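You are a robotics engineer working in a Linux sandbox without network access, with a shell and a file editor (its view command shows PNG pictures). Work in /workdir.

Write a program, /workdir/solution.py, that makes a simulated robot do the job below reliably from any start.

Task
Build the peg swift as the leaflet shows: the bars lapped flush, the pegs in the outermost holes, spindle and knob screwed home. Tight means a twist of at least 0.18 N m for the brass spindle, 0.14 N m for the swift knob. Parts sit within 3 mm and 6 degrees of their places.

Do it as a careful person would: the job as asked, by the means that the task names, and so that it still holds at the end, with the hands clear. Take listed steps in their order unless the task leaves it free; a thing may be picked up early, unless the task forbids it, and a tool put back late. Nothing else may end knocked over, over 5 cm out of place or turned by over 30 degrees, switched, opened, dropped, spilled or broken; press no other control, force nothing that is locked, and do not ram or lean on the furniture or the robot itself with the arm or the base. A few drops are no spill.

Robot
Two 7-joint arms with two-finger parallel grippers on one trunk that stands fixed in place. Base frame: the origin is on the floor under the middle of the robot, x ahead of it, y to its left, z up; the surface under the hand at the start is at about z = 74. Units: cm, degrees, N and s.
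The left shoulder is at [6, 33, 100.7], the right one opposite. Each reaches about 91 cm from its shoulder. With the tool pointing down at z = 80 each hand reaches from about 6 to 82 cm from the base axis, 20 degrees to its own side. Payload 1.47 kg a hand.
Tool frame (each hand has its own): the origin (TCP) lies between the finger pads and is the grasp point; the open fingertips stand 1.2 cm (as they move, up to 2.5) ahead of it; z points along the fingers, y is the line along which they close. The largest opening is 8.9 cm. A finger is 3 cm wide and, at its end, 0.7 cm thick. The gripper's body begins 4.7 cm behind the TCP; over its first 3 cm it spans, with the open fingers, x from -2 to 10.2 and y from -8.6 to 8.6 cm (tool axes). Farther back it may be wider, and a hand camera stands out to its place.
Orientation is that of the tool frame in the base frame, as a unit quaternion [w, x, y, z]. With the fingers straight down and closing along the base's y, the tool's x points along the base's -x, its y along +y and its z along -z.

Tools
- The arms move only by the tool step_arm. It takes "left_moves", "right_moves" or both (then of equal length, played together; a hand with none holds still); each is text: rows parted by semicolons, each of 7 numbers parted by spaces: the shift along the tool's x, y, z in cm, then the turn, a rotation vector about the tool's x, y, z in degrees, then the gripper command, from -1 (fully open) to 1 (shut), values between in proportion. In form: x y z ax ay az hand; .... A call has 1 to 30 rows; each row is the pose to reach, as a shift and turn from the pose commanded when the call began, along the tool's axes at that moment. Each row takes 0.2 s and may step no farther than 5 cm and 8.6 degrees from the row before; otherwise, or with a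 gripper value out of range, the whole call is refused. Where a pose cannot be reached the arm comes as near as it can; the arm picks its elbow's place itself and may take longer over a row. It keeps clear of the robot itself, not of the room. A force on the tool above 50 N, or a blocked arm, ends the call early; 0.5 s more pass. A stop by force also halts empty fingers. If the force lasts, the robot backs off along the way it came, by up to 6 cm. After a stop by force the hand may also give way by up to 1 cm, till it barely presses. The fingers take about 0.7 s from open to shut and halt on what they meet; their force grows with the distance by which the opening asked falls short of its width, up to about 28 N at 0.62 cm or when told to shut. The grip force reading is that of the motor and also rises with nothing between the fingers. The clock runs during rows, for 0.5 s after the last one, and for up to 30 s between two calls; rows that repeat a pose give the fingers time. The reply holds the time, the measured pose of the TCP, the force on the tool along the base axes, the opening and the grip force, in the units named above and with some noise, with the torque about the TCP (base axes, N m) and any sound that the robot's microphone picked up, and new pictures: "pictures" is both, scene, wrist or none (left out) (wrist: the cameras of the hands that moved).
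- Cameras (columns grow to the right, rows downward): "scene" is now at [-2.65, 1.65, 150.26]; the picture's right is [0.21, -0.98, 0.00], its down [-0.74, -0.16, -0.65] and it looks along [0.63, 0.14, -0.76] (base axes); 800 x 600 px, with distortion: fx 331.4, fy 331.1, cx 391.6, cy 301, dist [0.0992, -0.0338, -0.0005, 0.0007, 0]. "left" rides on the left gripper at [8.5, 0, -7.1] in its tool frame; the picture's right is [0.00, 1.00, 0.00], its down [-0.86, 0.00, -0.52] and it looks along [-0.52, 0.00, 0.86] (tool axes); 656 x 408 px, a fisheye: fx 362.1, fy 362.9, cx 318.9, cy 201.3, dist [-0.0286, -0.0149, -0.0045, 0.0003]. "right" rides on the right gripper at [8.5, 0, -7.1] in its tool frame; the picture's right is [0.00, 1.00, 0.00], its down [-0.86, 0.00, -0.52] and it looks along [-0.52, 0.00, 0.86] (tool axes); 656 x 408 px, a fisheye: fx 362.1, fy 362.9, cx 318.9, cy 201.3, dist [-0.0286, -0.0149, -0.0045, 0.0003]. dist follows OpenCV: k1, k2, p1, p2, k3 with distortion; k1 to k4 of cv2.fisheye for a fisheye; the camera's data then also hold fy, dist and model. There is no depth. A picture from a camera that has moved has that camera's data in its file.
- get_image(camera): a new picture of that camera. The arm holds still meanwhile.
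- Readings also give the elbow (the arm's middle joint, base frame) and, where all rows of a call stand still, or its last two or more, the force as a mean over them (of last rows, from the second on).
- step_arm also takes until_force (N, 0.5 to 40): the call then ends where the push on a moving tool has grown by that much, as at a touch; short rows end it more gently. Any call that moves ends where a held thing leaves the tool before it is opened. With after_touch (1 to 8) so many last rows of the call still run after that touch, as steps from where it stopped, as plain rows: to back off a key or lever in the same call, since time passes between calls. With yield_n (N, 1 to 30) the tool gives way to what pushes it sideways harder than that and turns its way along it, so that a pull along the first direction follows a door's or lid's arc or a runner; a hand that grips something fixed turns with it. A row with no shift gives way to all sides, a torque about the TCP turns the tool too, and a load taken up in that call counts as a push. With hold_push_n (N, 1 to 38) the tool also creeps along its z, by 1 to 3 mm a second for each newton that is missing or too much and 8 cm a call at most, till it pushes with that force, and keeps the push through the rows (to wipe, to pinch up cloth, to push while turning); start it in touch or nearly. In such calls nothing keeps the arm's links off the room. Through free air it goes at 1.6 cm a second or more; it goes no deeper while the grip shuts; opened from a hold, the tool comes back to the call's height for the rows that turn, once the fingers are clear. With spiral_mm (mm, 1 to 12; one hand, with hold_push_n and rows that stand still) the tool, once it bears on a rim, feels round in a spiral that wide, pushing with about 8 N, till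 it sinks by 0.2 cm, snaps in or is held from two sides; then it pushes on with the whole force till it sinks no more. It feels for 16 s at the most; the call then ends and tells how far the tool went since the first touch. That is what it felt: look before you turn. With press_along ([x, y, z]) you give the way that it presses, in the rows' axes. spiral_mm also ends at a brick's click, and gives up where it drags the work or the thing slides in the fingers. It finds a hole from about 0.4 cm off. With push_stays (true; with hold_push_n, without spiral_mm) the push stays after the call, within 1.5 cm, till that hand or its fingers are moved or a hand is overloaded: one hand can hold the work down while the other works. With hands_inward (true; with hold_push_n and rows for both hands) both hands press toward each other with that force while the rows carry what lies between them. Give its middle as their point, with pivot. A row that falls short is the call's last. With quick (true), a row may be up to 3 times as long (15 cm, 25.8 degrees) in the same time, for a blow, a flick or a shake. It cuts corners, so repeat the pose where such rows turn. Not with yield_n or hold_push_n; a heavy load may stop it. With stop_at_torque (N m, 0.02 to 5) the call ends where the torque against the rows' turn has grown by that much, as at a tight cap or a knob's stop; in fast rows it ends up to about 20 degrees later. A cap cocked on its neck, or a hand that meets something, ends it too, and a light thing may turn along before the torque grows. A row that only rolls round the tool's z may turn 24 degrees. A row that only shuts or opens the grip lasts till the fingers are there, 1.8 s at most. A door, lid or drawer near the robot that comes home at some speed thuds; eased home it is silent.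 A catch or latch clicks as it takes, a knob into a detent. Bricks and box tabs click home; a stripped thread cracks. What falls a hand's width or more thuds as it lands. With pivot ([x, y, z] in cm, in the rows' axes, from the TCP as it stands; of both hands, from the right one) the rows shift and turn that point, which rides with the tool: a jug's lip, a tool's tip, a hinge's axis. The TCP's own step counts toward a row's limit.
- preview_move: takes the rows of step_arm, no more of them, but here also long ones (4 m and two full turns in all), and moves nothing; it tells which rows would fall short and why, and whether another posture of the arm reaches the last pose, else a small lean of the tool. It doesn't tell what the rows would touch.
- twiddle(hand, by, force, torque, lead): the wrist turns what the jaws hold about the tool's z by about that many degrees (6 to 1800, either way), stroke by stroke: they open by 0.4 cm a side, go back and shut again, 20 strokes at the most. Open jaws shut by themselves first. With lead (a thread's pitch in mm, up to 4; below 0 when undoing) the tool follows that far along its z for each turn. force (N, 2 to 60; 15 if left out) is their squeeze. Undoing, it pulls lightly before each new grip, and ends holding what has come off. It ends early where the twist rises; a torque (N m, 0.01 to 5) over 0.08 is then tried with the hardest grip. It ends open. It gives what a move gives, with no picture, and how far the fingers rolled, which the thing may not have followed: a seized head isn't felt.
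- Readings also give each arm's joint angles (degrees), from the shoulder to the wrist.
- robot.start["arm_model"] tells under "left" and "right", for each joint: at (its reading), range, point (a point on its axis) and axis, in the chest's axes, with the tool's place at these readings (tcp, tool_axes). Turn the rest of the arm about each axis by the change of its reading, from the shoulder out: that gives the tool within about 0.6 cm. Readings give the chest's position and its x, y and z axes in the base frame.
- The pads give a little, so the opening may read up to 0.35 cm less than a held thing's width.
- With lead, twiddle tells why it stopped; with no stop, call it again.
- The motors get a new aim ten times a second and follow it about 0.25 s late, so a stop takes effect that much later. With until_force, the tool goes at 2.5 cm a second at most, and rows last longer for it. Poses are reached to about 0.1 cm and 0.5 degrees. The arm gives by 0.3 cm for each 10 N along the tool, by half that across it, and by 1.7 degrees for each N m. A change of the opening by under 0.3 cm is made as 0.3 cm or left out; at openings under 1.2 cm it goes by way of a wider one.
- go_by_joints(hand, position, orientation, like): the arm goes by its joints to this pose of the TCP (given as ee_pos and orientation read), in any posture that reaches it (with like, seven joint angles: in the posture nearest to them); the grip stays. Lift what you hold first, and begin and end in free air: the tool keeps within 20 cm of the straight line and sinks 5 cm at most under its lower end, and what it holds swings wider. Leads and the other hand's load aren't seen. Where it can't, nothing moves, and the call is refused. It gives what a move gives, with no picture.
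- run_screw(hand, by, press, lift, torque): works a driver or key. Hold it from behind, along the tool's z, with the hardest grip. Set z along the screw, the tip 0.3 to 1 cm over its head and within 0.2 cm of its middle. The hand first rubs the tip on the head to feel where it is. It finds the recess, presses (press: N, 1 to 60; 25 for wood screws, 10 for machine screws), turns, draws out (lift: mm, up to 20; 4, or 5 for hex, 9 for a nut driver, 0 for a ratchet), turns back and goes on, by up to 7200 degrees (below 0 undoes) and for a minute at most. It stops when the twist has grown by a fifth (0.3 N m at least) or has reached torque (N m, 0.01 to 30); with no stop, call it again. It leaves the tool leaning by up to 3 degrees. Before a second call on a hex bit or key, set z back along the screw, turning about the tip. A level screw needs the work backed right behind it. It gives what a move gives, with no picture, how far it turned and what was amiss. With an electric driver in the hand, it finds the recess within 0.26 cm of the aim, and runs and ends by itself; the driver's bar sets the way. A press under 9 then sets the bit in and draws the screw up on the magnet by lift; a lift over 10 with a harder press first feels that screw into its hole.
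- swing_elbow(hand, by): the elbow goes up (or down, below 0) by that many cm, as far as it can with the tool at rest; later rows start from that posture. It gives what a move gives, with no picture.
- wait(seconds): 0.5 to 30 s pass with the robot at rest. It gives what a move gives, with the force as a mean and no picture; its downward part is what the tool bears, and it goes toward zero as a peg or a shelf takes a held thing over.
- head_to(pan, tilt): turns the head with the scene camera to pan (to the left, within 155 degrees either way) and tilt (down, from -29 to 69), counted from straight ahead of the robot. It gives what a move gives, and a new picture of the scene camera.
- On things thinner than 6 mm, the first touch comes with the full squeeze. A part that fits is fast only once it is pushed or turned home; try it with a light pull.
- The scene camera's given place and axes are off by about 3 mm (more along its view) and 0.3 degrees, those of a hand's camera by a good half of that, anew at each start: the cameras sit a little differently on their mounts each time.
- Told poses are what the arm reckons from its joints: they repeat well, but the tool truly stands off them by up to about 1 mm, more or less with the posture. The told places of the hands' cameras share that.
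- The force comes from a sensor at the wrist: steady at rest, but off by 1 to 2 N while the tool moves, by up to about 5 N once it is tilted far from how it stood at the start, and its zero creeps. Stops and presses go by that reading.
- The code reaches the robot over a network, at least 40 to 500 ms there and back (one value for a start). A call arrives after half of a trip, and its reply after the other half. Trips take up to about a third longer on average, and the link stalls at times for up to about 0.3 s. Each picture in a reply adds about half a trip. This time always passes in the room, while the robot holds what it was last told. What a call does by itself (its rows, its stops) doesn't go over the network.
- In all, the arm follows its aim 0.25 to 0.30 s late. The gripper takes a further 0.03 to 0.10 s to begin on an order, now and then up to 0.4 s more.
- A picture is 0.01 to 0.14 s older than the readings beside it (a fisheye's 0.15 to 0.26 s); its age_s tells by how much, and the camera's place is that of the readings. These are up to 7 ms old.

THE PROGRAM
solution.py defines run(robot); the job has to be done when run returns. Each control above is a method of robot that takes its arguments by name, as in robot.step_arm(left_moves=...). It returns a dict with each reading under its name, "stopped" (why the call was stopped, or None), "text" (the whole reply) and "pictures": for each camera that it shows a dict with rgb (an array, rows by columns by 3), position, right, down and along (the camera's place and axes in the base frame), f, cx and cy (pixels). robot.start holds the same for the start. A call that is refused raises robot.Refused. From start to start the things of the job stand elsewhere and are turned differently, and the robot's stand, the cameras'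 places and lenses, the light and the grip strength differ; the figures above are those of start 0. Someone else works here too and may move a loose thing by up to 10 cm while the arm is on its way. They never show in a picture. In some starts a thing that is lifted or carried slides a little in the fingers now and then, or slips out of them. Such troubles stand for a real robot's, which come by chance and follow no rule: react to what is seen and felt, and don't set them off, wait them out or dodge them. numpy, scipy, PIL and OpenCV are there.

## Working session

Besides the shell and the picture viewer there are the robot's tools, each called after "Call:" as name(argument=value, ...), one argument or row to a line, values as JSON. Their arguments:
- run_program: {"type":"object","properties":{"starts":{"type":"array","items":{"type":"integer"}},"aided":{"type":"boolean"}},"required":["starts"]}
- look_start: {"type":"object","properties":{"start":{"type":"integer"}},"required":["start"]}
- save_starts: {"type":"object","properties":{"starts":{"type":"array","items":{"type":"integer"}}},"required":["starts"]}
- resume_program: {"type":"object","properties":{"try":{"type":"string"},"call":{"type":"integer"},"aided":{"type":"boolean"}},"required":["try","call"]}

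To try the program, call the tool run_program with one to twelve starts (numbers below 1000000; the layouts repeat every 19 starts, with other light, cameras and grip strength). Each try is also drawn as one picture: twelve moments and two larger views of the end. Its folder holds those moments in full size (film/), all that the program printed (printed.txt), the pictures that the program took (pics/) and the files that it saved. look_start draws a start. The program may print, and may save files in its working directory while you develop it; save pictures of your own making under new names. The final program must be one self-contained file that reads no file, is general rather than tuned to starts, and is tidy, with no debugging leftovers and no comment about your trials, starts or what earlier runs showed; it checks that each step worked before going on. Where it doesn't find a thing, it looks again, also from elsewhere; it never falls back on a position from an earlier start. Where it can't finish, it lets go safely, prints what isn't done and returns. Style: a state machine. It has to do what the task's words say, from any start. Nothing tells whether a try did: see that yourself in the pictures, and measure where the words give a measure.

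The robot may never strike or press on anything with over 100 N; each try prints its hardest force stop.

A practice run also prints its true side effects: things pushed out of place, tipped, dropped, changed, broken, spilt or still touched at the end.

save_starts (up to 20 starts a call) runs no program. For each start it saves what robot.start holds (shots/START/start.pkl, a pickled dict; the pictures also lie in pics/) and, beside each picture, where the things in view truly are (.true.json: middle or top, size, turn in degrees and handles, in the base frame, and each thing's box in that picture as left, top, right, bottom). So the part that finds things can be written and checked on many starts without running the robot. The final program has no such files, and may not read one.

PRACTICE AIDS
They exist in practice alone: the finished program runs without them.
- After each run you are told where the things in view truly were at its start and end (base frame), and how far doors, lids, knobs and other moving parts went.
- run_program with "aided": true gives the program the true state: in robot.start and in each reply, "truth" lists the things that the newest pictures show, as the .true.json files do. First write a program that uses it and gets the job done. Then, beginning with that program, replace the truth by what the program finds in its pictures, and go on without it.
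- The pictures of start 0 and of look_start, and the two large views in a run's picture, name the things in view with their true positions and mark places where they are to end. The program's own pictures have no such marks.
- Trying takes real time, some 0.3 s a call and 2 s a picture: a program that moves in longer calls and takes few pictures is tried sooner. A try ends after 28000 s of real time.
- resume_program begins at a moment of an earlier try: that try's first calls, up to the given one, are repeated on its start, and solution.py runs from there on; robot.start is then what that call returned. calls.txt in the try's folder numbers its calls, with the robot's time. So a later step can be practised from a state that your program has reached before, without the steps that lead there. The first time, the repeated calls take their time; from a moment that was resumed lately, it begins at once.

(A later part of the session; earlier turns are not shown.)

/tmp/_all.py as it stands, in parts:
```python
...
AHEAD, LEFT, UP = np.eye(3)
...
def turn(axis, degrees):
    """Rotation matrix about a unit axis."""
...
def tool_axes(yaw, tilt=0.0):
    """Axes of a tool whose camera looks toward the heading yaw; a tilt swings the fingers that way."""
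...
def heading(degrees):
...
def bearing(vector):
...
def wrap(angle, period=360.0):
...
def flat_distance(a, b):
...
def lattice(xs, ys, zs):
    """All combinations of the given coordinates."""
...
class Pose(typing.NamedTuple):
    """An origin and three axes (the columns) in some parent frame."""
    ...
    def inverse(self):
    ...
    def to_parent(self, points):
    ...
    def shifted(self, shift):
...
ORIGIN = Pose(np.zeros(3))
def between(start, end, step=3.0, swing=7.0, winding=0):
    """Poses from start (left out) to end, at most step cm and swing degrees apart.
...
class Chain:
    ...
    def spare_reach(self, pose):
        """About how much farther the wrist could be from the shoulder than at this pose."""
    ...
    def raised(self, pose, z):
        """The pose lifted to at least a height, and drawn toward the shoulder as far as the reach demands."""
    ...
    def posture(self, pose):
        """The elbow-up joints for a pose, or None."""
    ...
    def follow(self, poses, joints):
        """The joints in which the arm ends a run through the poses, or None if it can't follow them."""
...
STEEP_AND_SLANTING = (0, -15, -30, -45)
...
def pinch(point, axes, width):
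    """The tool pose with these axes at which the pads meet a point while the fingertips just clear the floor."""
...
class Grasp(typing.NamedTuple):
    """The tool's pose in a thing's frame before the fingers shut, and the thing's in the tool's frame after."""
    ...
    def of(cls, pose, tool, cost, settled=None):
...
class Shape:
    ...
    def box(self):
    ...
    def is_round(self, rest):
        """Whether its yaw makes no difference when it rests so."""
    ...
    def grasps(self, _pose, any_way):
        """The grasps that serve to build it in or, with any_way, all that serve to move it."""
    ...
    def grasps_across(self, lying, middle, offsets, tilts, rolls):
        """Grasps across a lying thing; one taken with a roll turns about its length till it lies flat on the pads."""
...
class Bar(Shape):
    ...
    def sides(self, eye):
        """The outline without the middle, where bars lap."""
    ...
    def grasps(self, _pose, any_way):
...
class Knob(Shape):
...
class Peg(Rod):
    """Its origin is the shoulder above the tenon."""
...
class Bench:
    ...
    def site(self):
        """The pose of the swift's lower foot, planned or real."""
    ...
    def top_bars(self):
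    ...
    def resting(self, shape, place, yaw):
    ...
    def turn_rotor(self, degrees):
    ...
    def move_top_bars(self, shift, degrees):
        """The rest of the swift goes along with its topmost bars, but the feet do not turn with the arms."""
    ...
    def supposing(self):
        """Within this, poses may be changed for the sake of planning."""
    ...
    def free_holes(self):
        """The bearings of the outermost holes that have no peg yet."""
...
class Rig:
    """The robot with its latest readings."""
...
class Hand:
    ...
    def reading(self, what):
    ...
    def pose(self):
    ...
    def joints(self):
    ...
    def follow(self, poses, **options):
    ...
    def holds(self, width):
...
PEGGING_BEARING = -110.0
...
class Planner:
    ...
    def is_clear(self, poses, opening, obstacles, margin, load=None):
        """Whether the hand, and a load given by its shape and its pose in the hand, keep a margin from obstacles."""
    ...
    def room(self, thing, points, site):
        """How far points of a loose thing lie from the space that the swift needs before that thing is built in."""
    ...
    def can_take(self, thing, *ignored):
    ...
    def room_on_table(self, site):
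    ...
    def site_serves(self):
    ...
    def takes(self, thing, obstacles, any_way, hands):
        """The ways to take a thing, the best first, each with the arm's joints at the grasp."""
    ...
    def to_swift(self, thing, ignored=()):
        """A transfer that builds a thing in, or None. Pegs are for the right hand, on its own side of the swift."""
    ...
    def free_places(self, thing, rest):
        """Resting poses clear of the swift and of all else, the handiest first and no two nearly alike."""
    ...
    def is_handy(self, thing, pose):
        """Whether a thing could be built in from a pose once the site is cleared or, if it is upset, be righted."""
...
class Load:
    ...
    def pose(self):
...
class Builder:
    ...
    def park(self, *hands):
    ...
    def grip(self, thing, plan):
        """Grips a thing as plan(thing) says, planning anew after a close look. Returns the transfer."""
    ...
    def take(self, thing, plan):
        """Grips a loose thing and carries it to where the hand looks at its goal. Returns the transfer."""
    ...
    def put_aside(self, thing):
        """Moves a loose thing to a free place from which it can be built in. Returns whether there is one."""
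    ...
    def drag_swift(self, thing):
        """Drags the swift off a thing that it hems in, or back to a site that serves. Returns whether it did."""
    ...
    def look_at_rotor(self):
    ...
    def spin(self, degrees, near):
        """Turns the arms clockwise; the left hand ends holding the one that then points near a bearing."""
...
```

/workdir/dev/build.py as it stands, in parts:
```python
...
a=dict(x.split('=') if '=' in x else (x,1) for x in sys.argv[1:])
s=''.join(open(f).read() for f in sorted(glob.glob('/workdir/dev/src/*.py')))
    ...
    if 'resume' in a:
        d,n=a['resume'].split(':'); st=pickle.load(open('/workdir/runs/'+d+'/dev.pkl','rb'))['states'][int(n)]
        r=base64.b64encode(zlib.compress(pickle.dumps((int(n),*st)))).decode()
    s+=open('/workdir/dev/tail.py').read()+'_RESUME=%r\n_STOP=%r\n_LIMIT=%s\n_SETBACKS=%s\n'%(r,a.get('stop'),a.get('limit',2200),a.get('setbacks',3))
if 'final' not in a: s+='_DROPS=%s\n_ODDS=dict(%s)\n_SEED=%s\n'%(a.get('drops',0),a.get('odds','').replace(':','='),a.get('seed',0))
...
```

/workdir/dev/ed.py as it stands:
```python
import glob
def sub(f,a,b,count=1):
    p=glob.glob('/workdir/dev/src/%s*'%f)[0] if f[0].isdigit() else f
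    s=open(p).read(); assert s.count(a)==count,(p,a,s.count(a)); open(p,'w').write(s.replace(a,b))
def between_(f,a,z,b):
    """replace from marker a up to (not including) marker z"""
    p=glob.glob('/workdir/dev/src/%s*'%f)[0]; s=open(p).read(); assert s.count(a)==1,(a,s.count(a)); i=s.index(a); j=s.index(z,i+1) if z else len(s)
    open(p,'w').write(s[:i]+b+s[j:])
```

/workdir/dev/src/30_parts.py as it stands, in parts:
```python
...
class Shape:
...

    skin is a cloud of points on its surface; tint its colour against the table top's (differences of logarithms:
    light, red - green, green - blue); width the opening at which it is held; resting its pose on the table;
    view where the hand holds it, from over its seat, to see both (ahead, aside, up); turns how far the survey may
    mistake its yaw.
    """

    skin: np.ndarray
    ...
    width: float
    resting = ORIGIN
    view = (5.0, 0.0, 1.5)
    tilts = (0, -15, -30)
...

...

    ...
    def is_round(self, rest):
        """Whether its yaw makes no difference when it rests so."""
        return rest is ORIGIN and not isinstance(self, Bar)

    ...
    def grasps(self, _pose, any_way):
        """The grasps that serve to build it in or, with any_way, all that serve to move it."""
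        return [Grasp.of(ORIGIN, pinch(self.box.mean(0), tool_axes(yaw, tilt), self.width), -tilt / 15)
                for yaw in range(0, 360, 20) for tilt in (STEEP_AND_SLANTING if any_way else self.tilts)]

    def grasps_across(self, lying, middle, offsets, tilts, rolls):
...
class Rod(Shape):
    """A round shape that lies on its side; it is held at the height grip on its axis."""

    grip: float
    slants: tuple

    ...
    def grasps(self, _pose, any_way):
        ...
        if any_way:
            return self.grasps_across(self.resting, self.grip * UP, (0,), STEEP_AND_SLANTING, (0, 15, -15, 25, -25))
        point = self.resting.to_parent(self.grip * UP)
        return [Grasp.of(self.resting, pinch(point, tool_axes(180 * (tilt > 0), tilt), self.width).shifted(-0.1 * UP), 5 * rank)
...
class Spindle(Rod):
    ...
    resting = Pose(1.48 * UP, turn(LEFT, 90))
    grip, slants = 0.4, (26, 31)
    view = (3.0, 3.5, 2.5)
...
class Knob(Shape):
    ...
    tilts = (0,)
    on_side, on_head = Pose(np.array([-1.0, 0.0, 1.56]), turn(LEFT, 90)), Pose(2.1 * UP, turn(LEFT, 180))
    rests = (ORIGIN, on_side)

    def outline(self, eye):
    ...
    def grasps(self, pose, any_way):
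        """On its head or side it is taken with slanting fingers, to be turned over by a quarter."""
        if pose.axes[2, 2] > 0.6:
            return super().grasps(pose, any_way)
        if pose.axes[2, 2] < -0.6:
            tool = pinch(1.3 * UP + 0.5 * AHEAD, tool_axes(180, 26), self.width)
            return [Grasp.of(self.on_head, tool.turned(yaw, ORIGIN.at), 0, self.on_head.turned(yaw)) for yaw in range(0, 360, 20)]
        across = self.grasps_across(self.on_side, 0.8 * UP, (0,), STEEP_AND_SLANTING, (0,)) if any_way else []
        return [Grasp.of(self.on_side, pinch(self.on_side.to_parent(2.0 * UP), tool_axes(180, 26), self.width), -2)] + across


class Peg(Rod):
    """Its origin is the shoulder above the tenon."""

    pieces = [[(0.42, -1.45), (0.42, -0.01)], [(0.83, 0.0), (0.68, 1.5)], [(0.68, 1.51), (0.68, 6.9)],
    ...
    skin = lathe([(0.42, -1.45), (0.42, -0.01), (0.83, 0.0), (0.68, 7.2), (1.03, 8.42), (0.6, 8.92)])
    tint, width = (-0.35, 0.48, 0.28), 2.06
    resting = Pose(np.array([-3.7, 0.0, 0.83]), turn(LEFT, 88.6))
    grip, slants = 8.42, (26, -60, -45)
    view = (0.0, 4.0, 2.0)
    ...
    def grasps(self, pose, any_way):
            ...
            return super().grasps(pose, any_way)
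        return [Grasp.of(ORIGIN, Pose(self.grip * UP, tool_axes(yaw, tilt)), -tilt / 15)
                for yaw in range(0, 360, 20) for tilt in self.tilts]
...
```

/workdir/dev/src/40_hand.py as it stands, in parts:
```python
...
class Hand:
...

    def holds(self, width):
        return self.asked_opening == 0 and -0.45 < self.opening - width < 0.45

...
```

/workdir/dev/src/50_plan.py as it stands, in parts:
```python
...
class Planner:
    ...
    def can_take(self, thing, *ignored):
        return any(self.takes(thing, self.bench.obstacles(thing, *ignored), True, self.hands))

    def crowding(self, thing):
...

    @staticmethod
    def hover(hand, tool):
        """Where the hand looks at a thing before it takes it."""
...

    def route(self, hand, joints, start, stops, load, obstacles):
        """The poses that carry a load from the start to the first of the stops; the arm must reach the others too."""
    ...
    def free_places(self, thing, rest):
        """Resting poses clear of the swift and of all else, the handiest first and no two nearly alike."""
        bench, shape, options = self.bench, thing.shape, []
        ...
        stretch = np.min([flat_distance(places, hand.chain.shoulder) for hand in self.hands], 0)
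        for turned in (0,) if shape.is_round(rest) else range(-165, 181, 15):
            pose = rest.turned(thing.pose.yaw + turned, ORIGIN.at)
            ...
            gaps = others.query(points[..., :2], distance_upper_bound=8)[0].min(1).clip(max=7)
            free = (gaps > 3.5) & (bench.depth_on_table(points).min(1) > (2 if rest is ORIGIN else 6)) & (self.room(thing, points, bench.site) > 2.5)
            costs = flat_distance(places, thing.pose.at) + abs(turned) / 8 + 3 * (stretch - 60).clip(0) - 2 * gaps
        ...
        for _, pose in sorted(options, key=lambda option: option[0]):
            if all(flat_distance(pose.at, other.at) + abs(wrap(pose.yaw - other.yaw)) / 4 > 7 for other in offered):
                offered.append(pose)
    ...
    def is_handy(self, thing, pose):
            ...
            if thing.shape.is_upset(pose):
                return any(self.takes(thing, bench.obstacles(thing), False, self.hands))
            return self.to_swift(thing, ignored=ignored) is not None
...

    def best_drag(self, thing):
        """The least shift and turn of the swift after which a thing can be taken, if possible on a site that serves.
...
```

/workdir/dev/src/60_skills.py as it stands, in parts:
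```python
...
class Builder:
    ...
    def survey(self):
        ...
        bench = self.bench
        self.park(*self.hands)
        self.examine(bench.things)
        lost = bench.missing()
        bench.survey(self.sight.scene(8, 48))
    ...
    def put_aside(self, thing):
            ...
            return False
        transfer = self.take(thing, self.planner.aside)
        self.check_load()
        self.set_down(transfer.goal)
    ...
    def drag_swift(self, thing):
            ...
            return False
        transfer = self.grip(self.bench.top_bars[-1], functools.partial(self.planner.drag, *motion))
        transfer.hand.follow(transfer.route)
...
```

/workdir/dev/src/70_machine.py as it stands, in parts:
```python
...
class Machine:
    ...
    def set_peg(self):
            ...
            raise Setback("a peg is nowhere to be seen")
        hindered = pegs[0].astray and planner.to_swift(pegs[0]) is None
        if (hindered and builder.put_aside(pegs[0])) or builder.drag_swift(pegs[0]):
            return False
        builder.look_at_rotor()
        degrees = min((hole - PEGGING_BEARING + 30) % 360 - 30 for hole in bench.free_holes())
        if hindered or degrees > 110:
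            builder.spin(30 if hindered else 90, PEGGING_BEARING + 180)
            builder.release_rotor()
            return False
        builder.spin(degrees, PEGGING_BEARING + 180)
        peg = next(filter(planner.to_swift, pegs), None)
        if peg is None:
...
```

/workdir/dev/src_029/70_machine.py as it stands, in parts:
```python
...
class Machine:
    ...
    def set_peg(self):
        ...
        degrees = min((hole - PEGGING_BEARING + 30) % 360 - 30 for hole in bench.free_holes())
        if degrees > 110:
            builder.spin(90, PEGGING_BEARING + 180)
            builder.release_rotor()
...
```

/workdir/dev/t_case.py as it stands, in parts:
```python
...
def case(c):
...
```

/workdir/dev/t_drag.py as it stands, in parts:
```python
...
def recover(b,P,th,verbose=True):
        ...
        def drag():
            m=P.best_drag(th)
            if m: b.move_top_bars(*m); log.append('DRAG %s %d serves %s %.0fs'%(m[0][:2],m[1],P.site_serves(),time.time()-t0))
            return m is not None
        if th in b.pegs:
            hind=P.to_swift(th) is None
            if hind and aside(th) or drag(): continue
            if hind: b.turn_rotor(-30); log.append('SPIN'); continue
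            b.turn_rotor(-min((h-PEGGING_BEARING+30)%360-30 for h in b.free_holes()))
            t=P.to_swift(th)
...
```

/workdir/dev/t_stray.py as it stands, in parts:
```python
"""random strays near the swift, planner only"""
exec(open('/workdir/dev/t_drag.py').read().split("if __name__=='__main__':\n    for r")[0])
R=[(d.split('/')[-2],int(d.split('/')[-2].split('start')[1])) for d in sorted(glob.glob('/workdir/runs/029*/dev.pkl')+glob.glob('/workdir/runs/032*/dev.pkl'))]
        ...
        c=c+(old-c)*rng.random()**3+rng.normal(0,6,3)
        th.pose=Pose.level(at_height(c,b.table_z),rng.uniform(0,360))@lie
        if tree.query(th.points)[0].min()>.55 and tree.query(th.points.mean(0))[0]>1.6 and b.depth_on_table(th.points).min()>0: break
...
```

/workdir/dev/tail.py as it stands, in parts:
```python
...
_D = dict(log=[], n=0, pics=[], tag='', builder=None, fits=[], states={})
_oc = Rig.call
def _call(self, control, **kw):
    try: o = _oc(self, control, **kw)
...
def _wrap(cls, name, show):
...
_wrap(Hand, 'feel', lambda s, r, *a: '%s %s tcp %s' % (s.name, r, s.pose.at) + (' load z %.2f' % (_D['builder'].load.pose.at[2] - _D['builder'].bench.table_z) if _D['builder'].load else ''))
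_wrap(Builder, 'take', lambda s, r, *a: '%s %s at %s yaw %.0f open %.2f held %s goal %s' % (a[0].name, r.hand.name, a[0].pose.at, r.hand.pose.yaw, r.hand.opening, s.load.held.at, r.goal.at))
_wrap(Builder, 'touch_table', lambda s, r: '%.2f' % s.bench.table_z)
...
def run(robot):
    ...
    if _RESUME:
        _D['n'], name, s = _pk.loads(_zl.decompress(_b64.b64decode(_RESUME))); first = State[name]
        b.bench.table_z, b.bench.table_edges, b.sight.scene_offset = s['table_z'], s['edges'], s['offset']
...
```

View /tmp/a.png

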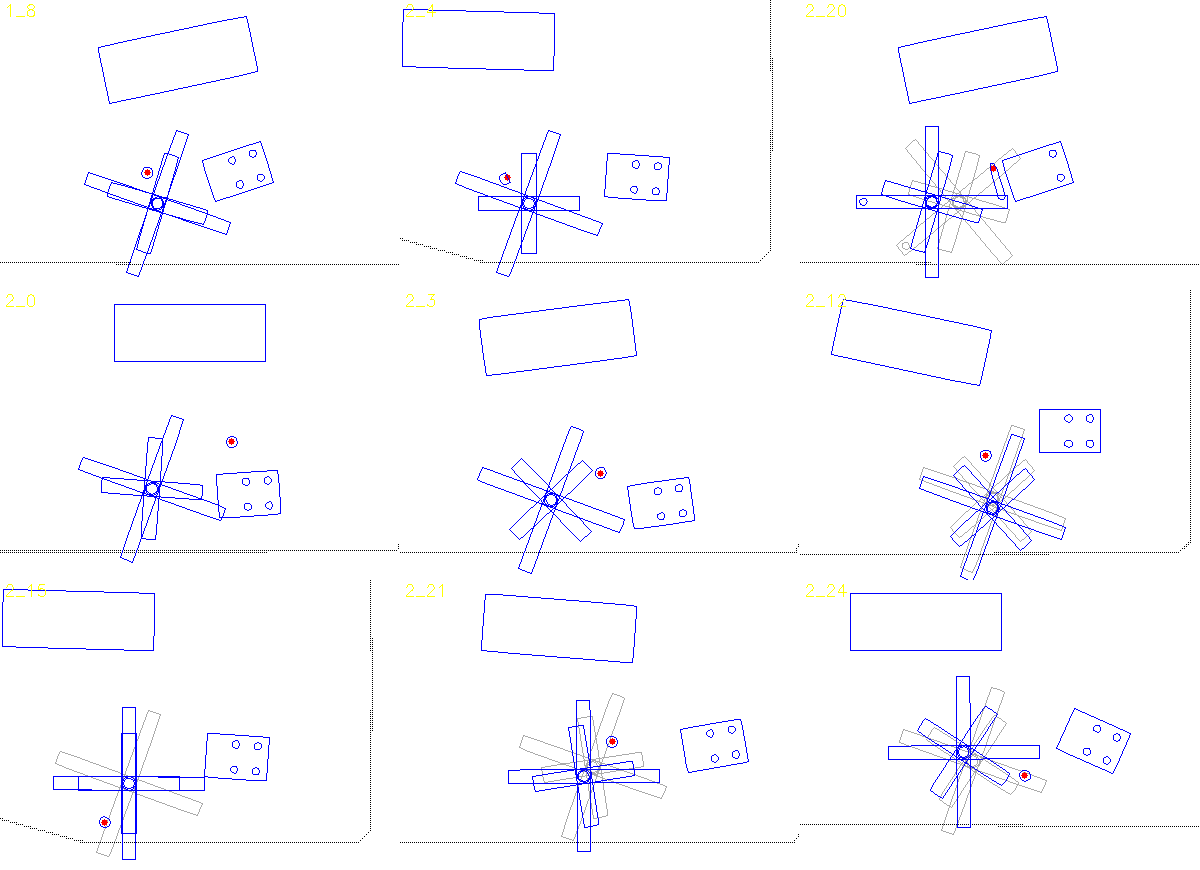

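```bash
cd /workdir; cat > /tmp/e4.py <<'E'
exec(open('/workdir/dev/ed.py').read())
sub('50','''        return any(self.takes(thing, self.bench.obstacles(thing, *ignored), True, self.hands))
''','''        """Whether a hand can grip a thing and lift it out."""
        obstacles = self.bench.obstacles(thing, *ignored)
        return any(self.way_up(transfer.hand, thing.pose @ transfer.grasp.tool, 11.0, (thing.shape, transfer.grasp.held), obstacles)
                   for transfer, _ in itertools.islice(self.takes(thing, obstacles, True, self.hands), 8))
''')
between_('50','    def route(self, hand','''    @staticmethod
    def viewpoint''','''    def way_up(self, hand, start, lift, load, obstacles):
        """The poses that lift a load, also off the swift's pin, or None if something is in the way."""
        lifted = start.shifted(2.5 * UP)
        poses = [lifted] + between(lifted, hand.chain.raised(start, start.at[2] + lift))
        overhead = obstacles[flat_distance(obstacles, self.bench.site.at) > 0.8]
        return poses if self.is_clear(poses, load[0].width, overhead, 0.1, load) else None

    def route(self, hand, joints, start, stops, load, obstacles):
        """The poses that carry a load from the start to the first of the stops; the arm must reach the others too."""
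        onward = [pose for pair in itertools.pairwise(stops) for pose in between(*pair)]
        for winding in (0, 1, -1):
            for lift in (6.0, 11.0, 16.0) if abs(wrap(stops[0].yaw - start.yaw) + 360 * winding) < 300 else ():
                rising = self.way_up(hand, start, max(lift, stops[0].at[2] - start.at[2]), load, obstacles)
                if rising is None:
                    break
                last = hand.chain.raised(stops[0], rising[-1].at[2])
                poses = between(rising[-1], last, winding=winding) + between(last, stops[0])
                clear = self.is_clear(rising[-1:] + poses, load[0].width, obstacles, 1.0, load)
                if (clear or lift == 6.0) and hand.chain.follow(rising + poses + onward, joints) is None:
                    break
                if clear:
                    return rising + poses
        return None

''')
between_('50','    def best_drag(self, thing):',None,'''    def slides_clear(self, shift, degrees, *pushed):
        """Whether the swift can be dragged without coming closer to loose things than it should, or than it is."""
        bench = self.bench
        others, gaps = spatial.KDTree(bench.obstacles(*bench.swift, *pushed)), []
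        for share in np.linspace(0, 1, 14) ** 1.5:
            with bench.supposing():
                bench.move_top_bars(share * shift, share * degrees)
                gaps.append(others.query(np.concatenate([part.points for part in bench.swift]), distance_upper_bound=3)[0].min())
            if gaps[-1] < min(gaps[0], 1.2) - 0.15:
                return False
        return gaps[-1] > 2

    def frees(self, thing, shift, degrees):
        with self.bench.supposing():
            self.bench.move_top_bars(shift, degrees)
            return self.can_take(thing)

    def drags(self):
        """Shifts and turns that leave the swift on the table: the least first, but first all to sites that serve."""
        bench, options = self.bench, []
        for shift, degrees in itertools.product(lattice(*[np.arange(-15, 16, 2.5)] * 2, (0,)), (0, -20, 20, -40, 40)):
            with bench.supposing():
                bench.move_top_bars(shift, degrees)
                if self.room_on_table(bench.site) > 0:
                    options.append((np.linalg.norm(shift) + abs(degrees) / 10 + 30 * (not self.site_serves()), shift, degrees))
        return [motion for _, *motion in sorted(options, key=lambda option: option[0])]

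    def best_drag(self, thing):
        """The shift and turn of the swift that lets a hand at a thing or brings it to a better site, or None.

        Where the swift has no room to give way, it first pushes the thing toward where there is more.
        """
        hemmed_in = not self.can_take(thing)
        if not (self.can_take(thing, *self.bench.swift) if hemmed_in else not self.site_serves()):
            return None
        drags = self.drags()
        useful = itertools.takewhile(lambda drag: hemmed_in or drag[0].any() or drag[1], drags)
        for shift, degrees in itertools.islice((drag for drag in useful if self.slides_clear(*drag)), 60):
            if (all(self.frees(thing, shift + 0.7 * heading(way), degrees) for way in (0, 120, 240))
                    and self.drag(shift, degrees, self.bench.top_bars[-1])):
                return shift, degrees
        toward = 12 * heading(bearing(thing.pose.at - self.bench.site.at))
        pushes = sorted(drags, key=lambda drag: flat_distance(drag[0], toward))[:40] if hemmed_in else ()
        return next((drag for drag in pushes if self.slides_clear(*drag, thing) and self.drag(*drag, self.bench.top_bars[-1])), None)
''')
sub('70','''        hindered = pegs[0].astray and planner.to_swift(pegs[0]) is None
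        if (hindered and builder.put_aside(pegs[0])) or builder.drag_swift(pegs[0]):''','''        hindered = pegs[0].astray and planner.to_swift(pegs[0]) is None
        if (hindered and builder.put_aside(pegs[0])) or builder.drag_swift(pegs[0]):''')
sub('70','''        if hindered or degrees > 110:
            builder.spin(30 if hindered else 90, PEGGING_BEARING + 180)''','''        if degrees > 110:
            builder.spin(90, PEGGING_BEARING + 180)''')
sub('/workdir/dev/t_stray.py',"rng.uniform(0,360))@lie","rng.uniform(0,360)*(kind!='head'))@lie")
sub('/workdir/dev/t_drag.py',"            if hind: b.turn_rotor(-30); log.append('SPIN'); continue\n","")
sub('/workdir/dev/t_drag.py',"            if m: b.move_top_bars(*m); log","""            for _ in range(50) if m else ():
                b.move_top_bars(m[0]/50,m[1]/50)
                if spatial.KDTree(np.concatenate([x.points for x in b.feet])).query(th.points)[0].min()<.4: th.pose=th.pose.shifted(m[0]/50)
            if m: log""")
E
python /tmp/e4.py; (timeout 560 python dev/t_stray.py 1 45 washer,spindle,knob > /tmp/s1.txt 2>&1 &); timeout 540 python dev/t_stray.py 2 45 head,side,peg > /tmp/s2.txt 2>&1; cat /tmp/s1.txt /tmp/s2.txt | grep -v "OK [0-9]s"; cat /tmp/s1.txt /tmp/s2.txt | wc -l
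```

```text
0 head 032_start15 [ 70. -16.] r26 FAIL 5s
3 head 029_start7 [61. -7.] r16 FAIL 4s
8 peg 029_start4 [53. -6.] r11 DRAG DRAG DRAG DRAG FAIL 6s
12 head 032_start12 [66. -3.] r12 DRAG FAIL 5s
15 head 032_start9 [45. 19.] r13 DRAG FAIL 7s
16 side 032_start9 [60.  6.] r8 DRAG ASIDE DRAG ASIDE ASIDE OK 10s
21 head 029_start5 [ 67. -11.] r9 DRAG FAIL 5s
24 head 029_start6 [ 58. -14.] r15 DRAG FAIL 5s
30 head 029_start5 [ 57. -21.] r16 DRAG FAIL 6s
33 head 029_start6 [ 55. -31.] r32 FAIL 5s
36 head 029_start5 [ 54. -32.] r27 FAIL 4s
38 peg 029_start4 [ 51. -18.] r22 DRAG ASIDE OK 14s
42 head 029_start7 [ 79. -11.] r31 FAIL 4s
90
```

```bash
cd /workdir; cat > /tmp/t.py <<'E'
exec(open('/workdir/dev/t_case.py').read().split("if __name__=='__main__':\n  ims")[0])
b,P,th=case('2_33')
ob=b.obstacles(th)
takes=list(itertools.islice(P.takes(th,ob,True,P.hands),8))
for t,j in takes: g=th.pose@t.grasp.tool; print(t.hand.name,g.at,round(wrap(g.yaw)),j)
for k,pose in enumerate(itertools.islice(P.free_places(th,Knob.on_side),40)):
    t,j=takes[0]; pl=pose@t.grasp.held.inverse()
    print(pose.at,round(pose.yaw),P.is_handy(th,pose),round(wrap(pl.yaw)),'%.1f'%t.hand.chain.spare_reach(pl),P.is_clear([pl],4.2,ob,.1), t.hand.chain.posture(pl))
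    if k>14: break
E
python /tmp/t.py; python dev/t_case.py 2_8
```

```text
right [ 54.33 -31.76  77.14] 40 [-10.4   17.98  12.16 135.69  63.79  13.93  79.66]
right [ 54.15 -30.76  77.14] -20 [ 10.87  18.2  -13.52 136.53 -75.32   4.11 -86.68]
right [ 54.15 -31.46  77.14] 20 [ -7.53  18.71  16.18 136.49  77.26   0.69  89.57]
right [ 54.33 -31.76  77.14] 40 [-10.4   17.98  12.16 135.69  63.79  13.93  79.66]
right [ 54.15 -30.76  77.14] -20 [ 10.87  18.2  -13.52 136.53 -75.32   4.11 -86.68]
right [ 54.15 -31.46  77.14] 20 [ -7.53  18.71  16.18 136.49  77.26   0.69  89.57]
[ 51.   -32.    75.54] 0 False -180 39.0 True None
[ 53.03 -28.26  75.54] 15 False -165 38.0 True [-54.68  69.18  46.08 153.64 -12.67 -72.02 -56.72]
[ 53.03 -27.74  75.54] -15 False 165 38.4 True None
[ 51.13 -31.5   75.54] -30 False 150 39.2 True None
[ 51.13 -32.5   75.54] 30 False -150 39.6 True None
[ 53.29 -28.71  75.54] 45 False -135 35.5 True None
[ 53.29 -27.29  75.54] -45 False 135 31.9 False [ 55.96  31.1  -26.63 134.27 -89.57  48.84 161.  ]
[ 51.03 -35.74  75.54] -15 False 165 40.1 True None
[ 51.5  -31.13  75.54] -60 False 120 29.9 False [ 50.91  31.93 -23.25 131.74 -75.2   54.52 156.88]
[ 51.03 -36.26  75.54] 15 False -165 40.4 True None
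[ 51.5  -32.87  75.54] 60 False -120 30.9 True [ -48.56   31.04   23.55  133.38   78.63   53.54 -158.26]
[ 51.   -40.    75.54] 0 False -180 39.5 True [-71.3   71.13  46.08 156.27 -13.48 -74.4  -59.27]
[ 53.74 -28.97  75.54] 75 False -105 25.0 False [ -41.76   37.21   22.93  122.3    64.47   57.49 -150.64]
[ 53.74 -27.03  75.54] -75 False 105 20.1 False [ 50.01  41.95 -19.89 112.34 -52.37  65.92 146.63]
[ 51.29 -35.29  75.54] -45 False 135 36.7 True None
[ 52.   -33.    75.54] 90 False -90 18.9 False [ -40.84   42.62   17.31  109.9    46.52   71.69 -147.59]
-- 2_8
DRAG [0.  2.5] 20 serves True 2s
DRAG [0. 0.] 20 serves True 1s
DRAG [0. 0.] 20 serves True 1s
DRAG [0. 0.] 20 serves True 1s
FAIL loop
[]
```

```bash
cd /workdir; cat > /tmp/e5.py <<'E'
exec(open('/workdir/dev/ed.py').read())
sub('50',"/ 4 > 7 for other in offered):","/ 4 > 7 + len(offered) / 3\n                   for other in offered):")
sub('50',"the handiest first and no two nearly alike.","the handiest first and then ever more unlike ones.")
between_('70','        hindered = pegs[0].astray','        if degrees > 110:','''        builder.look_at_rotor()
        degrees = min((hole - PEGGING_BEARING + 30) % 360 - 30 for hole in bench.free_holes())
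        with bench.supposing():
            bench.turn_rotor(-degrees)
            hindered = pegs[0].astray and planner.to_swift(pegs[0]) is None
        if (hindered and builder.put_aside(pegs[0])) or builder.drag_swift(pegs[0]):
            return False
''')
sub('60','''        transfer = self.take(thing, self.planner.aside)
''','''        self.park(*self.hands)
        transfer = self.take(thing, self.planner.aside)
''')
sub('60','''        transfer = self.grip(self.bench.top_bars[-1]''','''        self.park(*self.hands)
        transfer = self.grip(self.bench.top_bars[-1]''')
sub('/workdir/dev/t_drag.py',"            hind=P.to_swift(th) is None\n","""            with b.supposing():
                b.turn_rotor(-min((h-PEGGING_BEARING+30)%360-30 for h in b.free_holes())); hind=P.to_swift(th) is None
""")
E
python /tmp/e5.py; (timeout 560 python dev/t_plan.py > /tmp/s1.txt 2>&1 &); timeout 540 python dev/t_stray.py 2 72 head,side,peg > /tmp/s2.txt 2>&1; cat /tmp/s2.txt | grep -v "OK [0-9]s"; cat /tmp/s1.txt; cat /tmp/s2.txt | wc -l
```

```text
3 head 029_start7 [61. -7.] r16 FAIL 3s
21 head 029_start5 [ 67. -11.] r9 DRAG FAIL 4s
24 head 029_start6 [ 58. -14.] r15 DRAG FAIL 5s
30 head 029_start5 [ 57. -21.] r16 DRAG FAIL 5s
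36 head 029_start5 [ 54. -32.] r27 FAIL 3s
38 peg 029_start4 [ 51. -18.] r22 DRAG ASIDE OK 12s
42 head 029_start7 [ 79. -11.] r31 FAIL 4s
50 peg 029_start4 [ 48. -24.] r30 FAIL 2s
66 head 029_start4 [ 62. -13.] r17 FAIL 4s
68 peg 032_start1 [47. -9.] r16 DRAG ASIDE OK 10s
0 ok site [59.5  8. ] 15 shifts ['washer', 'upper arm', 'spindle'] 4s max 2
1 ok site [55.   6.5] -165 shifts ['lower arm', 'upper arm', 'knob', 'lower foot'] 4s max 1
2 ok site [56.5  2. ] -180 shifts ['upper arm', 'knob'] 2s max 1
3 ok site [55.  2.] 45 shifts ['lower arm', 'upper arm', 'spindle'] 4s max 1
4 ok site [58.   3.5] 45 shifts ['upper arm', 'knob', 'upper foot', 'spindle'] 5s max 1
5 ok site [61.  -2.5] 30 shifts ['upper arm'] 2s max 1
6 ok site [61.   0.5] 45 shifts ['spindle', 'lower arm', 'upper arm', 'upper foot', 'knob', 'spindle', 'knob'] 7s max 1
7 ok site [53.5  8. ] -135 shifts ['upper foot', 'lower arm', 'upper arm'] 3s max 1
8 ok site [55.  -2.5] 45 shifts ['upper arm'] 2s max 1
9 ok site [55. 14.] -180 shifts ['upper arm', 'knob', 'spindle'] 4s max 1
10 ok site [56.5 12.5] -180 shifts ['upper arm', 'knob'] 2s max 1
11 ok site [58.  2.] -135 shifts ['lower arm', 'upper arm'] 3s max 1
12 ok site [52. -7.] 45 shifts ['spindle', 'knob', 'spindle'] 5s max 2
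13 ok site [58.   0.5] 15 shifts ['upper arm', 'spindle', 'knob'] 4s max 2
14 ok site [59.5  0.5] 15 shifts ['upper arm', 'knob', 'spindle'] 4s max 2
15 ok site [58.  8.] 0 shifts ['upper arm', 'spindle', 'knob'] 4s max 1
16 ok site [55.   3.5] -165 shifts ['spindle', 'upper arm', 'knob'] 4s max 2
17 ok site [58.   0.5] 0 shifts ['upper arm', 'knob', 'spindle', 'washer'] 5s max 2
18 ok site [61. -1.] 30 shifts ['upper arm', 'knob', 'spindle'] 4s max 1
72
```

```bash
cd /workdir; cat > /tmp/e6.py <<'E'
exec(open('/workdir/dev/ed.py').read())
sub('30',"    rests = (ORIGIN, on_side)\n","    rests = (ORIGIN, on_side, on_head)\n")
between_('30','''        """On its head or side it is taken''','class Peg(Rod):','''        """On its head or side it is taken with slanting fingers, to be turned over by a quarter."""
        if pose.axes[2, 2] > 0.5:
            return super().grasps(pose, any_way)
        if pose.axes[2, 2] < -0.5:
            slanting = self.grasps_round(self.on_head, 1.3 * UP - 0.5 * AHEAD, (26,))
            others = self.grasps_round(self.on_head, 1.3 * UP, STEEP_AND_SLANTING)
        else:
            slanting = [Grasp.of(self.on_side, pinch(self.on_side.to_parent(2.0 * UP), tool_axes(180, 26), self.width), -2)]
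            others = self.grasps_across(self.on_side, 0.8 * UP, (0,), STEEP_AND_SLANTING, (0,))
        return slanting + others if any_way else slanting


''')
sub('30','''        return [Grasp.of(ORIGIN, pinch(self.box.mean(0), tool_axes(yaw, tilt), self.width), -tilt / 15)
                for yaw in range(0, 360, 20) for tilt in (STEEP_AND_SLANTING if any_way else self.tilts)]
''','''        return self.grasps_round(ORIGIN, self.box.mean(0), STEEP_AND_SLANTING if any_way else self.tilts)

    def grasps_round(self, standing, point, tilts):
        """Grasps of a round thing from all sides."""
        return [Grasp.of(standing, pinch(point, tool_axes(0, tilt), self.width).turned(yaw, ORIGIN.at), -tilt / 15, standing.turned(yaw))
                for yaw in range(0, 360, 20) for tilt in tilts]
''')
sub('30',"return rest is ORIGIN and not isinstance(self, Bar)","return abs(rest.axes[2, 2]) > 0.9 and not isinstance(self, Bar)")
sub('50',"> (2 if rest is ORIGIN else 6)) & (self.room(thing, points, bench.site) > 2.5)","> roaming) & (self.room(thing, points, bench.site) > 2.5)")
sub('50',"""        for turned in (0,) if shape.is_round(rest)""","""        roaming = 2.0 if abs(rest.axes[2, 2]) > 0.9 else 6.0
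        for turned in (0,) if shape.is_round(rest)""")
sub('50','''                return any(self.takes(thing, bench.obstacles(thing), False, self.hands))''','''                return any(abs(joints[6]) < 35 for _, joints in self.takes(thing, bench.obstacles(thing), False, self.hands))''')
E
python /tmp/e6.py; (timeout 560 python dev/t_stray.py 3 80 head,side > /tmp/s1.txt 2>&1 &); timeout 540 python dev/t_stray.py 2 72 head,side,peg > /tmp/s2.txt 2>&1; cat /tmp/s1.txt /tmp/s2.txt | grep -v "OK [0-9]s"; cat /tmp/s[12].txt | wc -l
```

```text
0 head 029_start2 [ 66. -43.] r46 ASIDE ASIDE ASIDE ASIDE ASIDE ASIDE ASIDE ASIDE FAIL 24s
2 head 029_start7 [56. -4.] r11 DRAG ASIDE ASIDE ASIDE ASIDE ASIDE ASIDE ASIDE FAIL 23s
4 head 032_start9 [50. 17.] r7 DRAG ASIDE ASIDE ASIDE ASIDE ASIDE ASIDE ASIDE FAIL 26s
6 head 029_start7 [49. -7.] r14 DRAG ASIDE ASIDE ASIDE ASIDE ASIDE ASIDE ASIDE FAIL 23s
8 head 029_start2 [66.  9.] r12 DRAG ASIDE ASIDE ASIDE ASIDE ASIDE ASIDE ASIDE FAIL 22s
10 head 032_start15 [ 65. -14.] r22 ASIDE ASIDE ASIDE ASIDE ASIDE ASIDE ASIDE ASIDE FAIL 25s
11 side 029_start6 [ 58. -42.] r42 FAIL 0s
12 head 032_start15 [64. -1.] r10 DRAG ASIDE ASIDE ASIDE ASIDE ASIDE ASIDE ASIDE FAIL 23s
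14 head 029_start4 [ 54. -13.] r17 DRAG ASIDE ASIDE ASIDE ASIDE ASIDE ASIDE ASIDE FAIL 25s
16 head 032_start15 [66. -8.] r17 ASIDE ASIDE ASIDE ASIDE ASIDE ASIDE ASIDE ASIDE FAIL 26s
18 head 029_start4 [ 58. -11.] r14 DRAG ASIDE ASIDE ASIDE ASIDE ASIDE ASIDE ASIDE FAIL 21s
20 head 032_start15 [52. 15.] r10 DRAG ASIDE ASIDE ASIDE ASIDE ASIDE ASIDE ASIDE FAIL 27s
21 side 029_start6 [ 62. -25.] r25 FAIL 0s
22 head 029_start5 [ 51. -16.] r14 ASIDE ASIDE ASIDE ASIDE ASIDE ASIDE ASIDE ASIDE FAIL 27s
24 head 029_start4 [57. -9.] r13 DRAG ASIDE ASIDE ASIDE ASIDE ASIDE ASIDE ASIDE FAIL 25s
26 head 032_start12 [60. 10.] r16 DRAG ASIDE ASIDE ASIDE ASIDE ASIDE ASIDE ASIDE FAIL 25s
28 head 029_start5 [67.  1.] r9 DRAG ASIDE ASIDE ASIDE ASIDE ASIDE ASIDE ASIDE FAIL 24s
30 head 032_start9 [43. -7.] r23 ASIDE ASIDE ASIDE ASIDE ASIDE ASIDE ASIDE ASIDE FAIL 27s
32 head 029_start7 [ 67. -13.] r23 ASIDE ASIDE ASIDE ASIDE ASIDE ASIDE ASIDE ASIDE FAIL 28s
34 head 029_start2 [61. -4.] r7 DRAG ASIDE ASIDE ASIDE ASIDE ASIDE ASIDE ASIDE FAIL 28s
36 head 029_start7 [74. -6.] r24 ASIDE ASIDE ASIDE ASIDE ASIDE ASIDE ASIDE ASIDE FAIL 28s
0 head 032_start15 [ 70. -16.] r26 ASIDE ASIDE ASIDE ASIDE ASIDE ASIDE ASIDE ASIDE FAIL 26s
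3 head 029_start7 [61. -7.] r16 ASIDE ASIDE ASIDE ASIDE ASIDE ASIDE ASIDE ASIDE FAIL 26s
6 head 032_start9 [50.  1.] r13 DRAG ASIDE ASIDE ASIDE ASIDE ASIDE ASIDE ASIDE FAIL 26s
9 head 032_start1 [56. 30.] r25 ASIDE ASIDE ASIDE ASIDE ASIDE ASIDE ASIDE ASIDE FAIL 23s
12 head 032_start12 [66. -3.] r12 DRAG ASIDE ASIDE ASIDE ASIDE ASIDE ASIDE ASIDE FAIL 22s
15 head 032_start9 [45. 19.] r13 DRAG ASIDE ASIDE ASIDE ASIDE ASIDE ASIDE ASIDE FAIL 20s
16 side 032_start9 [60.  6.] r8 DRAG FAIL 5s
18 head 029_start4 [55. -5.] r9 DRAG ASIDE ASIDE ASIDE ASIDE ASIDE ASIDE ASIDE FAIL 26s
21 head 029_start5 [ 67. -11.] r9 DRAG ASIDE ASIDE ASIDE ASIDE ASIDE ASIDE ASIDE FAIL 25s
24 head 029_start6 [ 58. -14.] r15 DRAG ASIDE ASIDE ASIDE ASIDE ASIDE ASIDE ASIDE FAIL 21s
27 head 032_start15 [ 77. -20.] r33 ASIDE ASIDE ASIDE ASIDE ASIDE ASIDE ASIDE ASIDE FAIL 29s
30 head 029_start5 [ 57. -21.] r16 DRAG ASIDE ASIDE ASIDE ASIDE ASIDE ASIDE ASIDE FAIL 25s
33 head 029_start6 [ 55. -31.] r32 ASIDE ASIDE ASIDE ASIDE ASIDE ASIDE ASIDE ASIDE FAIL 24s
36 head 029_start5 [ 54. -32.] r27 ASIDE ASIDE ASIDE ASIDE ASIDE ASIDE ASIDE ASIDE FAIL 26s
38 peg 029_start4 [ 51. -18.] r22 DRAG ASIDE OK 12s
39 head 029_start6 [ 61. -45.] r45 ASIDE ASIDE ASIDE ASIDE ASIDE ASIDE ASIDE ASIDE FAIL 23s
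40 side 029_start2 [ 60. -10.] r13 DRAG FAIL 6s
42 head 029_start7 [ 79. -11.] r31 ASIDE ASIDE ASIDE ASIDE ASIDE ASIDE ASIDE ASIDE FAIL 28s
45 head 029_start7 [ 75. -13.] r29 ASIDE ASIDE ASIDE ASIDE ASIDE ASIDE ASIDE ASIDE FAIL 27s
46 side 032_start9 [51. -2.] r15 DRAG FAIL 6s
48 head 029_start2 [ 70. -47.] r51 ASIDE ASIDE ASIDE ASIDE ASIDE ASIDE ASIDE ASIDE FAIL 26s
50 peg 029_start4 [ 48. -24.] r30 FAIL 3s
89
```

```bash
cd /workdir; cat > /tmp/e6.py <<'E'
exec(open('/workdir/dev/ed.py').read())
sub('30',"Pose(2.1 * UP, turn(LEFT, 180))","Pose(2.1 * UP, turn(AHEAD, 180))")
sub('50','''any(abs(joints[6]) < 35 for _, joints in self.takes(thing, bench.obstacles(thing), False, self.hands))''','''any(joints[5] > 35 for _, joints in self.takes(thing, bench.obstacles(thing), False, self.hands))''')
E
python /tmp/e6.py; (timeout 260 python dev/t_stray.py 3 60 head,side > /tmp/s1.txt 2>&1 &); timeout 260 python dev/t_stray.py 2 72 head,side,peg > /tmp/s2.txt 2>&1; cat /tmp/s1.txt /tmp/s2.txt | grep -v "OK [0-9]s"; cat /tmp/s[12].txt | wc -l; python dev/t_case.py 3_11 3_21 2_50
```

```text
1 side 029_start4 [ 49. -15.] r21 DRAG DRAG ASIDE ASIDE OK 11s
11 side 029_start6 [ 58. -42.] r42 FAIL 0s
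12 head 032_start15 [64. -1.] r10 DRAG ASIDE ASIDE ASIDE OK 12s
14 head 029_start4 [ 54. -13.] r17 DRAG ASIDE ASIDE ASIDE OK 13s
21 side 029_start6 [ 62. -25.] r25 FAIL 0s
24 head 029_start4 [57. -9.] r13 DRAG ASIDE ASIDE ASIDE OK 10s
39 side 029_start2 [ 55. -33.] r36 FAIL 0s
43 side 029_start2 [ 55. -24.] r26 FAIL 0s
46 head 029_start2 [62. -9.] r12 DRAG ASIDE ASIDE ASIDE OK 10s
15 head 032_start9 [45. 19.] r13 DRAG ASIDE ASIDE ASIDE OK 10s
18 head 029_start4 [55. -5.] r9 DRAG ASIDE ASIDE ASIDE ASIDE OK 20s
21 head 029_start5 [ 67. -11.] r9 DRAG ASIDE ASIDE ASIDE OK 12s
38 peg 029_start4 [ 51. -18.] r22 DRAG ASIDE OK 12s
50 peg 029_start4 [ 48. -24.] r30 FAIL 3s
102
-- 3_11
FAIL 0s
[]
-- 3_21
FAIL 0s
[]
-- 2_50
FAIL loop
[]
```

View /tmp/a.png

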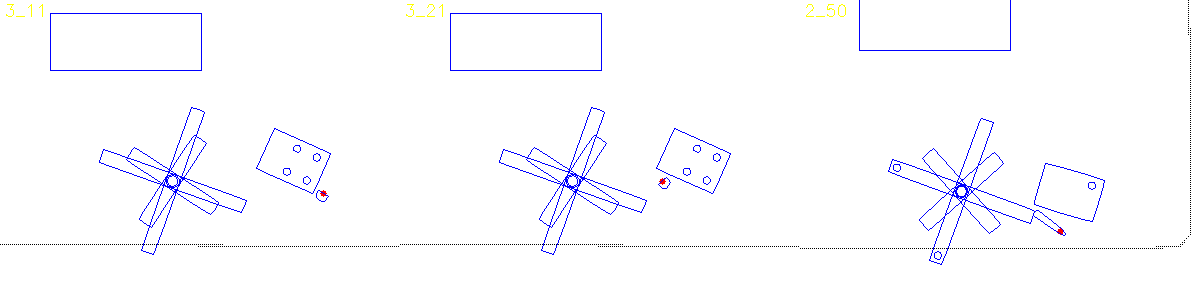

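```bash
cd /workdir; cat > /tmp/e7.py <<'E'
import re
exec(open('/workdir/dev/ed.py').read())
sub('30','''    """A round shape that lies on its side; it is held at the height grip on its axis."""

    grip: float
''','''    """A round shape that lies on its side. grips are the heights on its axis at which it may be held, the best first."""

    grips: tuple
''')
sub('30','''            return self.grasps_across(self.resting, self.grip * UP, (0,), STEEP_AND_SLANTING, (0, 15, -15, 25, -25))
        point = self.resting.to_parent(self.grip * UP)''','''            return [grasp for grip in self.grips
                    for grasp in self.grasps_across(self.resting, grip * UP, (0,), STEEP_AND_SLANTING, (0, 15, -15, 25, -25))]
        point = self.resting.to_parent(self.grips[0] * UP)''')
sub('30',"grip, slants = 0.4, (26, 31)","grips, slants = (0.4,), (26, 31)")
sub('30',"grip, slants = 8.42, (26, -60, -45)","grips, slants = (8.42, 4.5, 1.0), (26, -60, -45)")
sub('30',"Pose(self.grip * UP, tool_axes(yaw, tilt))","Pose(self.grips[0] * UP, tool_axes(yaw, tilt))")
sub('30',"    tint, width = (-0.35, 0.48, 0.28), 2.06\n","    tint, width, waist = (-0.35, 0.48, 0.28), 2.06, 0.7\n")
sub('30',"    resting = ORIGIN\n","    waist = 0.0\n    resting = ORIGIN\n")
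sub('30','''width the opening at which it is held; resting its pose on the table;
    view where the hand holds it, from over its seat, to see both (ahead, aside, up); turns how far the survey may
    mistake its yaw.''','''width the opening at which it is held, and waist by how much that
    may be less; resting its pose on the table; view where the hand holds it, from over its seat, to see both
    (ahead, aside, up); turns how far the survey may mistake its yaw.''')
sub('40','''    def holds(self, width):
        return self.asked_opening == 0 and -0.45 < self.opening - width < 0.45''','''    def holds(self, shape):
        return self.asked_opening == 0 and -0.45 - shape.waist < self.opening - shape.width < 0.45''')
p='/workdir/dev/src/60_skills.py'; s=open(p).read(); s,n=re.subn(r'holds\(([\w.]+)\.width\)',r'holds(\1)',s); print(n); open(p,'w').write(s)
T='/workdir/dev/tail.py'
sub(T,"_oc = Rig.call\n","""_vf = open('verbose.txt', 'w'); _print = print
def print(*a):
    t = ' '.join(map(str, a)); _vf.write(t + '\\n'); _vf.flush()
    if not t.startswith(('   [', '==', 'Done')) or 'DROPPED' in t or 'leaflet shows' in t: _print(t[:130])
_oc = Rig.call
""")
sub(T,"_wrap(Builder, 'take', lambda s, r, *a: '%s %s at %s yaw %.0f open %.2f held %s goal %s' % (a[0].name, r.hand.name, a[0].pose.at, r.hand.pose.yaw, r.hand.opening, s.load.held.at, r.goal.at))",
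"_wrap(Builder, 'grip', lambda s, r, *a: '%s %s at %s yaw %.0f z %s open %.2f held %s goal %s' % (a[0].name, r.hand.name, a[0].pose.at, r.hand.pose.yaw, r.hand.pose.axes[:, 2], r.hand.opening, r.grasp.held.at, r.goal and (r.goal.at, r.goal.axes[2])))\n_wrap(Planner, 'best_drag', lambda s, r, *a: r and str(r))\n_wrap(Builder, 'stroke', lambda s, r, *a: r and 'TWIST %.3f push %d grip %.1f' % (r, a[2].push, a[0].reading('grasp_force')))")
sub(T,"_D['n'], name, s = _pk.loads(_zl.decompress(_b64.b64decode(_RESUME))); first","_, _D['n'], name, s = min(_pk.loads(_zl.decompress(_b64.b64decode(_RESUME))), key=lambda e: abs(e[0] - robot.start['clock'])); first")
sub('/workdir/dev/build.py',"""        d,n=a['resume'].split(':'); st=pickle.load(open('/workdir/runs/'+d+'/dev.pkl','rb'))['states'][int(n)]
        r=base64.b64encode(zlib.compress(pickle.dumps((int(n),*st)))).decode()""","""        L=[]
        for e in a['resume'].split(','):
            d,n=e.split(':'); st=pickle.load(open('/workdir/runs/'+d+'/dev.pkl','rb'))['states'][int(n)]
            n0,lg=pickle.load(open('/workdir/runs/'+d+'/log.pkl','rb')); L.append((lg[int(n)-n0-1][2]['clock'],int(n),*st)); print(L[-1][:3])
        r=base64.b64encode(zlib.compress(pickle.dumps(L))).decode()""")
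E
python /tmp/e7.py; grep "==" runs/032_start13/printed.txt | tail -4; grep "==" runs/032_start15/printed.txt | tail -4; grep "== TIGHT" runs/032_start10/printed.txt
```

```text
6
== WASHER at call 290
== WASHER at call 310
== WASHER at call 321
== WASHER at call 322
== KNOB at call 471
== KNOB at call 495
== KNOB at call 506
== KNOB at call 517
== TIGHTEN_SPINDLE at call 245
== TIGHTEN_SPINDLE at call 453
== TIGHTEN_SPINDLE at call 697
== TIGHTEN_SPINDLE at call 785
```

```bash
cd /workdir; python dev/build.py resume=032_start13:310,032_start15:495,032_start10:245 stop=PEGS limit=3300 setbacks=3
```

```text
(765.1, 310, 'WASHER')
(1073.2, 495, 'KNOB')
(590.6, 245, 'TIGHTEN_SPINDLE')
2399 lines
```

Call:
resume_program(
  try="runs/032_start15",
  call=495,
)

```text
start 15: the program ran to its end; ended at 1685 s after 264 calls; force stops 0; side effects: none; picture: runs/033_start15/film.png
truly, at the start (base frame, cm): 
truly, at the end (base frame, cm): lower swift foot middle [62.2, 6.1, 75.1], turned 177.0 degrees; swift cross foot middle [62.2, 6.1, 75.1], turned 87.0 degrees; swift arm middle [62.2, 6.1, 81.1], turned -9.0 degrees; swift arm middle [62.2, 6.1, 81.1], turned -98.0 degrees; swift peg middle [51.0, -19.3, 80.0], turned -87.0 degrees; swift peg middle [58.0, -18.9, 80.0], turned -87.0 degrees; swift peg middle [51.3, -25.3, 80.0], turned -87.0 degrees; swift peg middle [58.3, -24.9, 80.0], turned -87.0 degrees; swift knob middle [62.2, 6.1, 83.2], turned -132.0 degrees
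stopped on purpose
```

Call:
resume_program(
  try="runs/032_start10",
  call=245,
)

```text
start 10: the program ran to its end; ended at 1293 s after 270 calls; force stops 0; side effects: none; picture: runs/034_start10/film.png
truly, at the start (base frame, cm): 
truly, at the end (base frame, cm): lower swift foot middle [58.6, 2.9, 75.1], turned -1.0 degrees; swift cross foot middle [58.6, 2.9, 75.1], turned -91.0 degrees; swift arm middle [58.6, 2.9, 81.1], turned 151.0 degrees; swift arm middle [58.6, 2.8, 81.1], turned -119.0 degrees; swift peg middle [59.9, -27.6, 80.0], turned -119.0 degrees; swift peg middle [66.0, -31.0, 80.0], turned -119.0 degrees; swift peg middle [57.0, -32.9, 80.0], turned -119.0 degrees; swift peg middle [63.1, -36.3, 80.0], turned -119.0 degrees; brass spindle middle [58.6, 2.9, 78.8], turned 128.0 degrees; swift knob middle [58.6, 2.9, 83.2], turned -32.0 degrees
stopped on purpose
```

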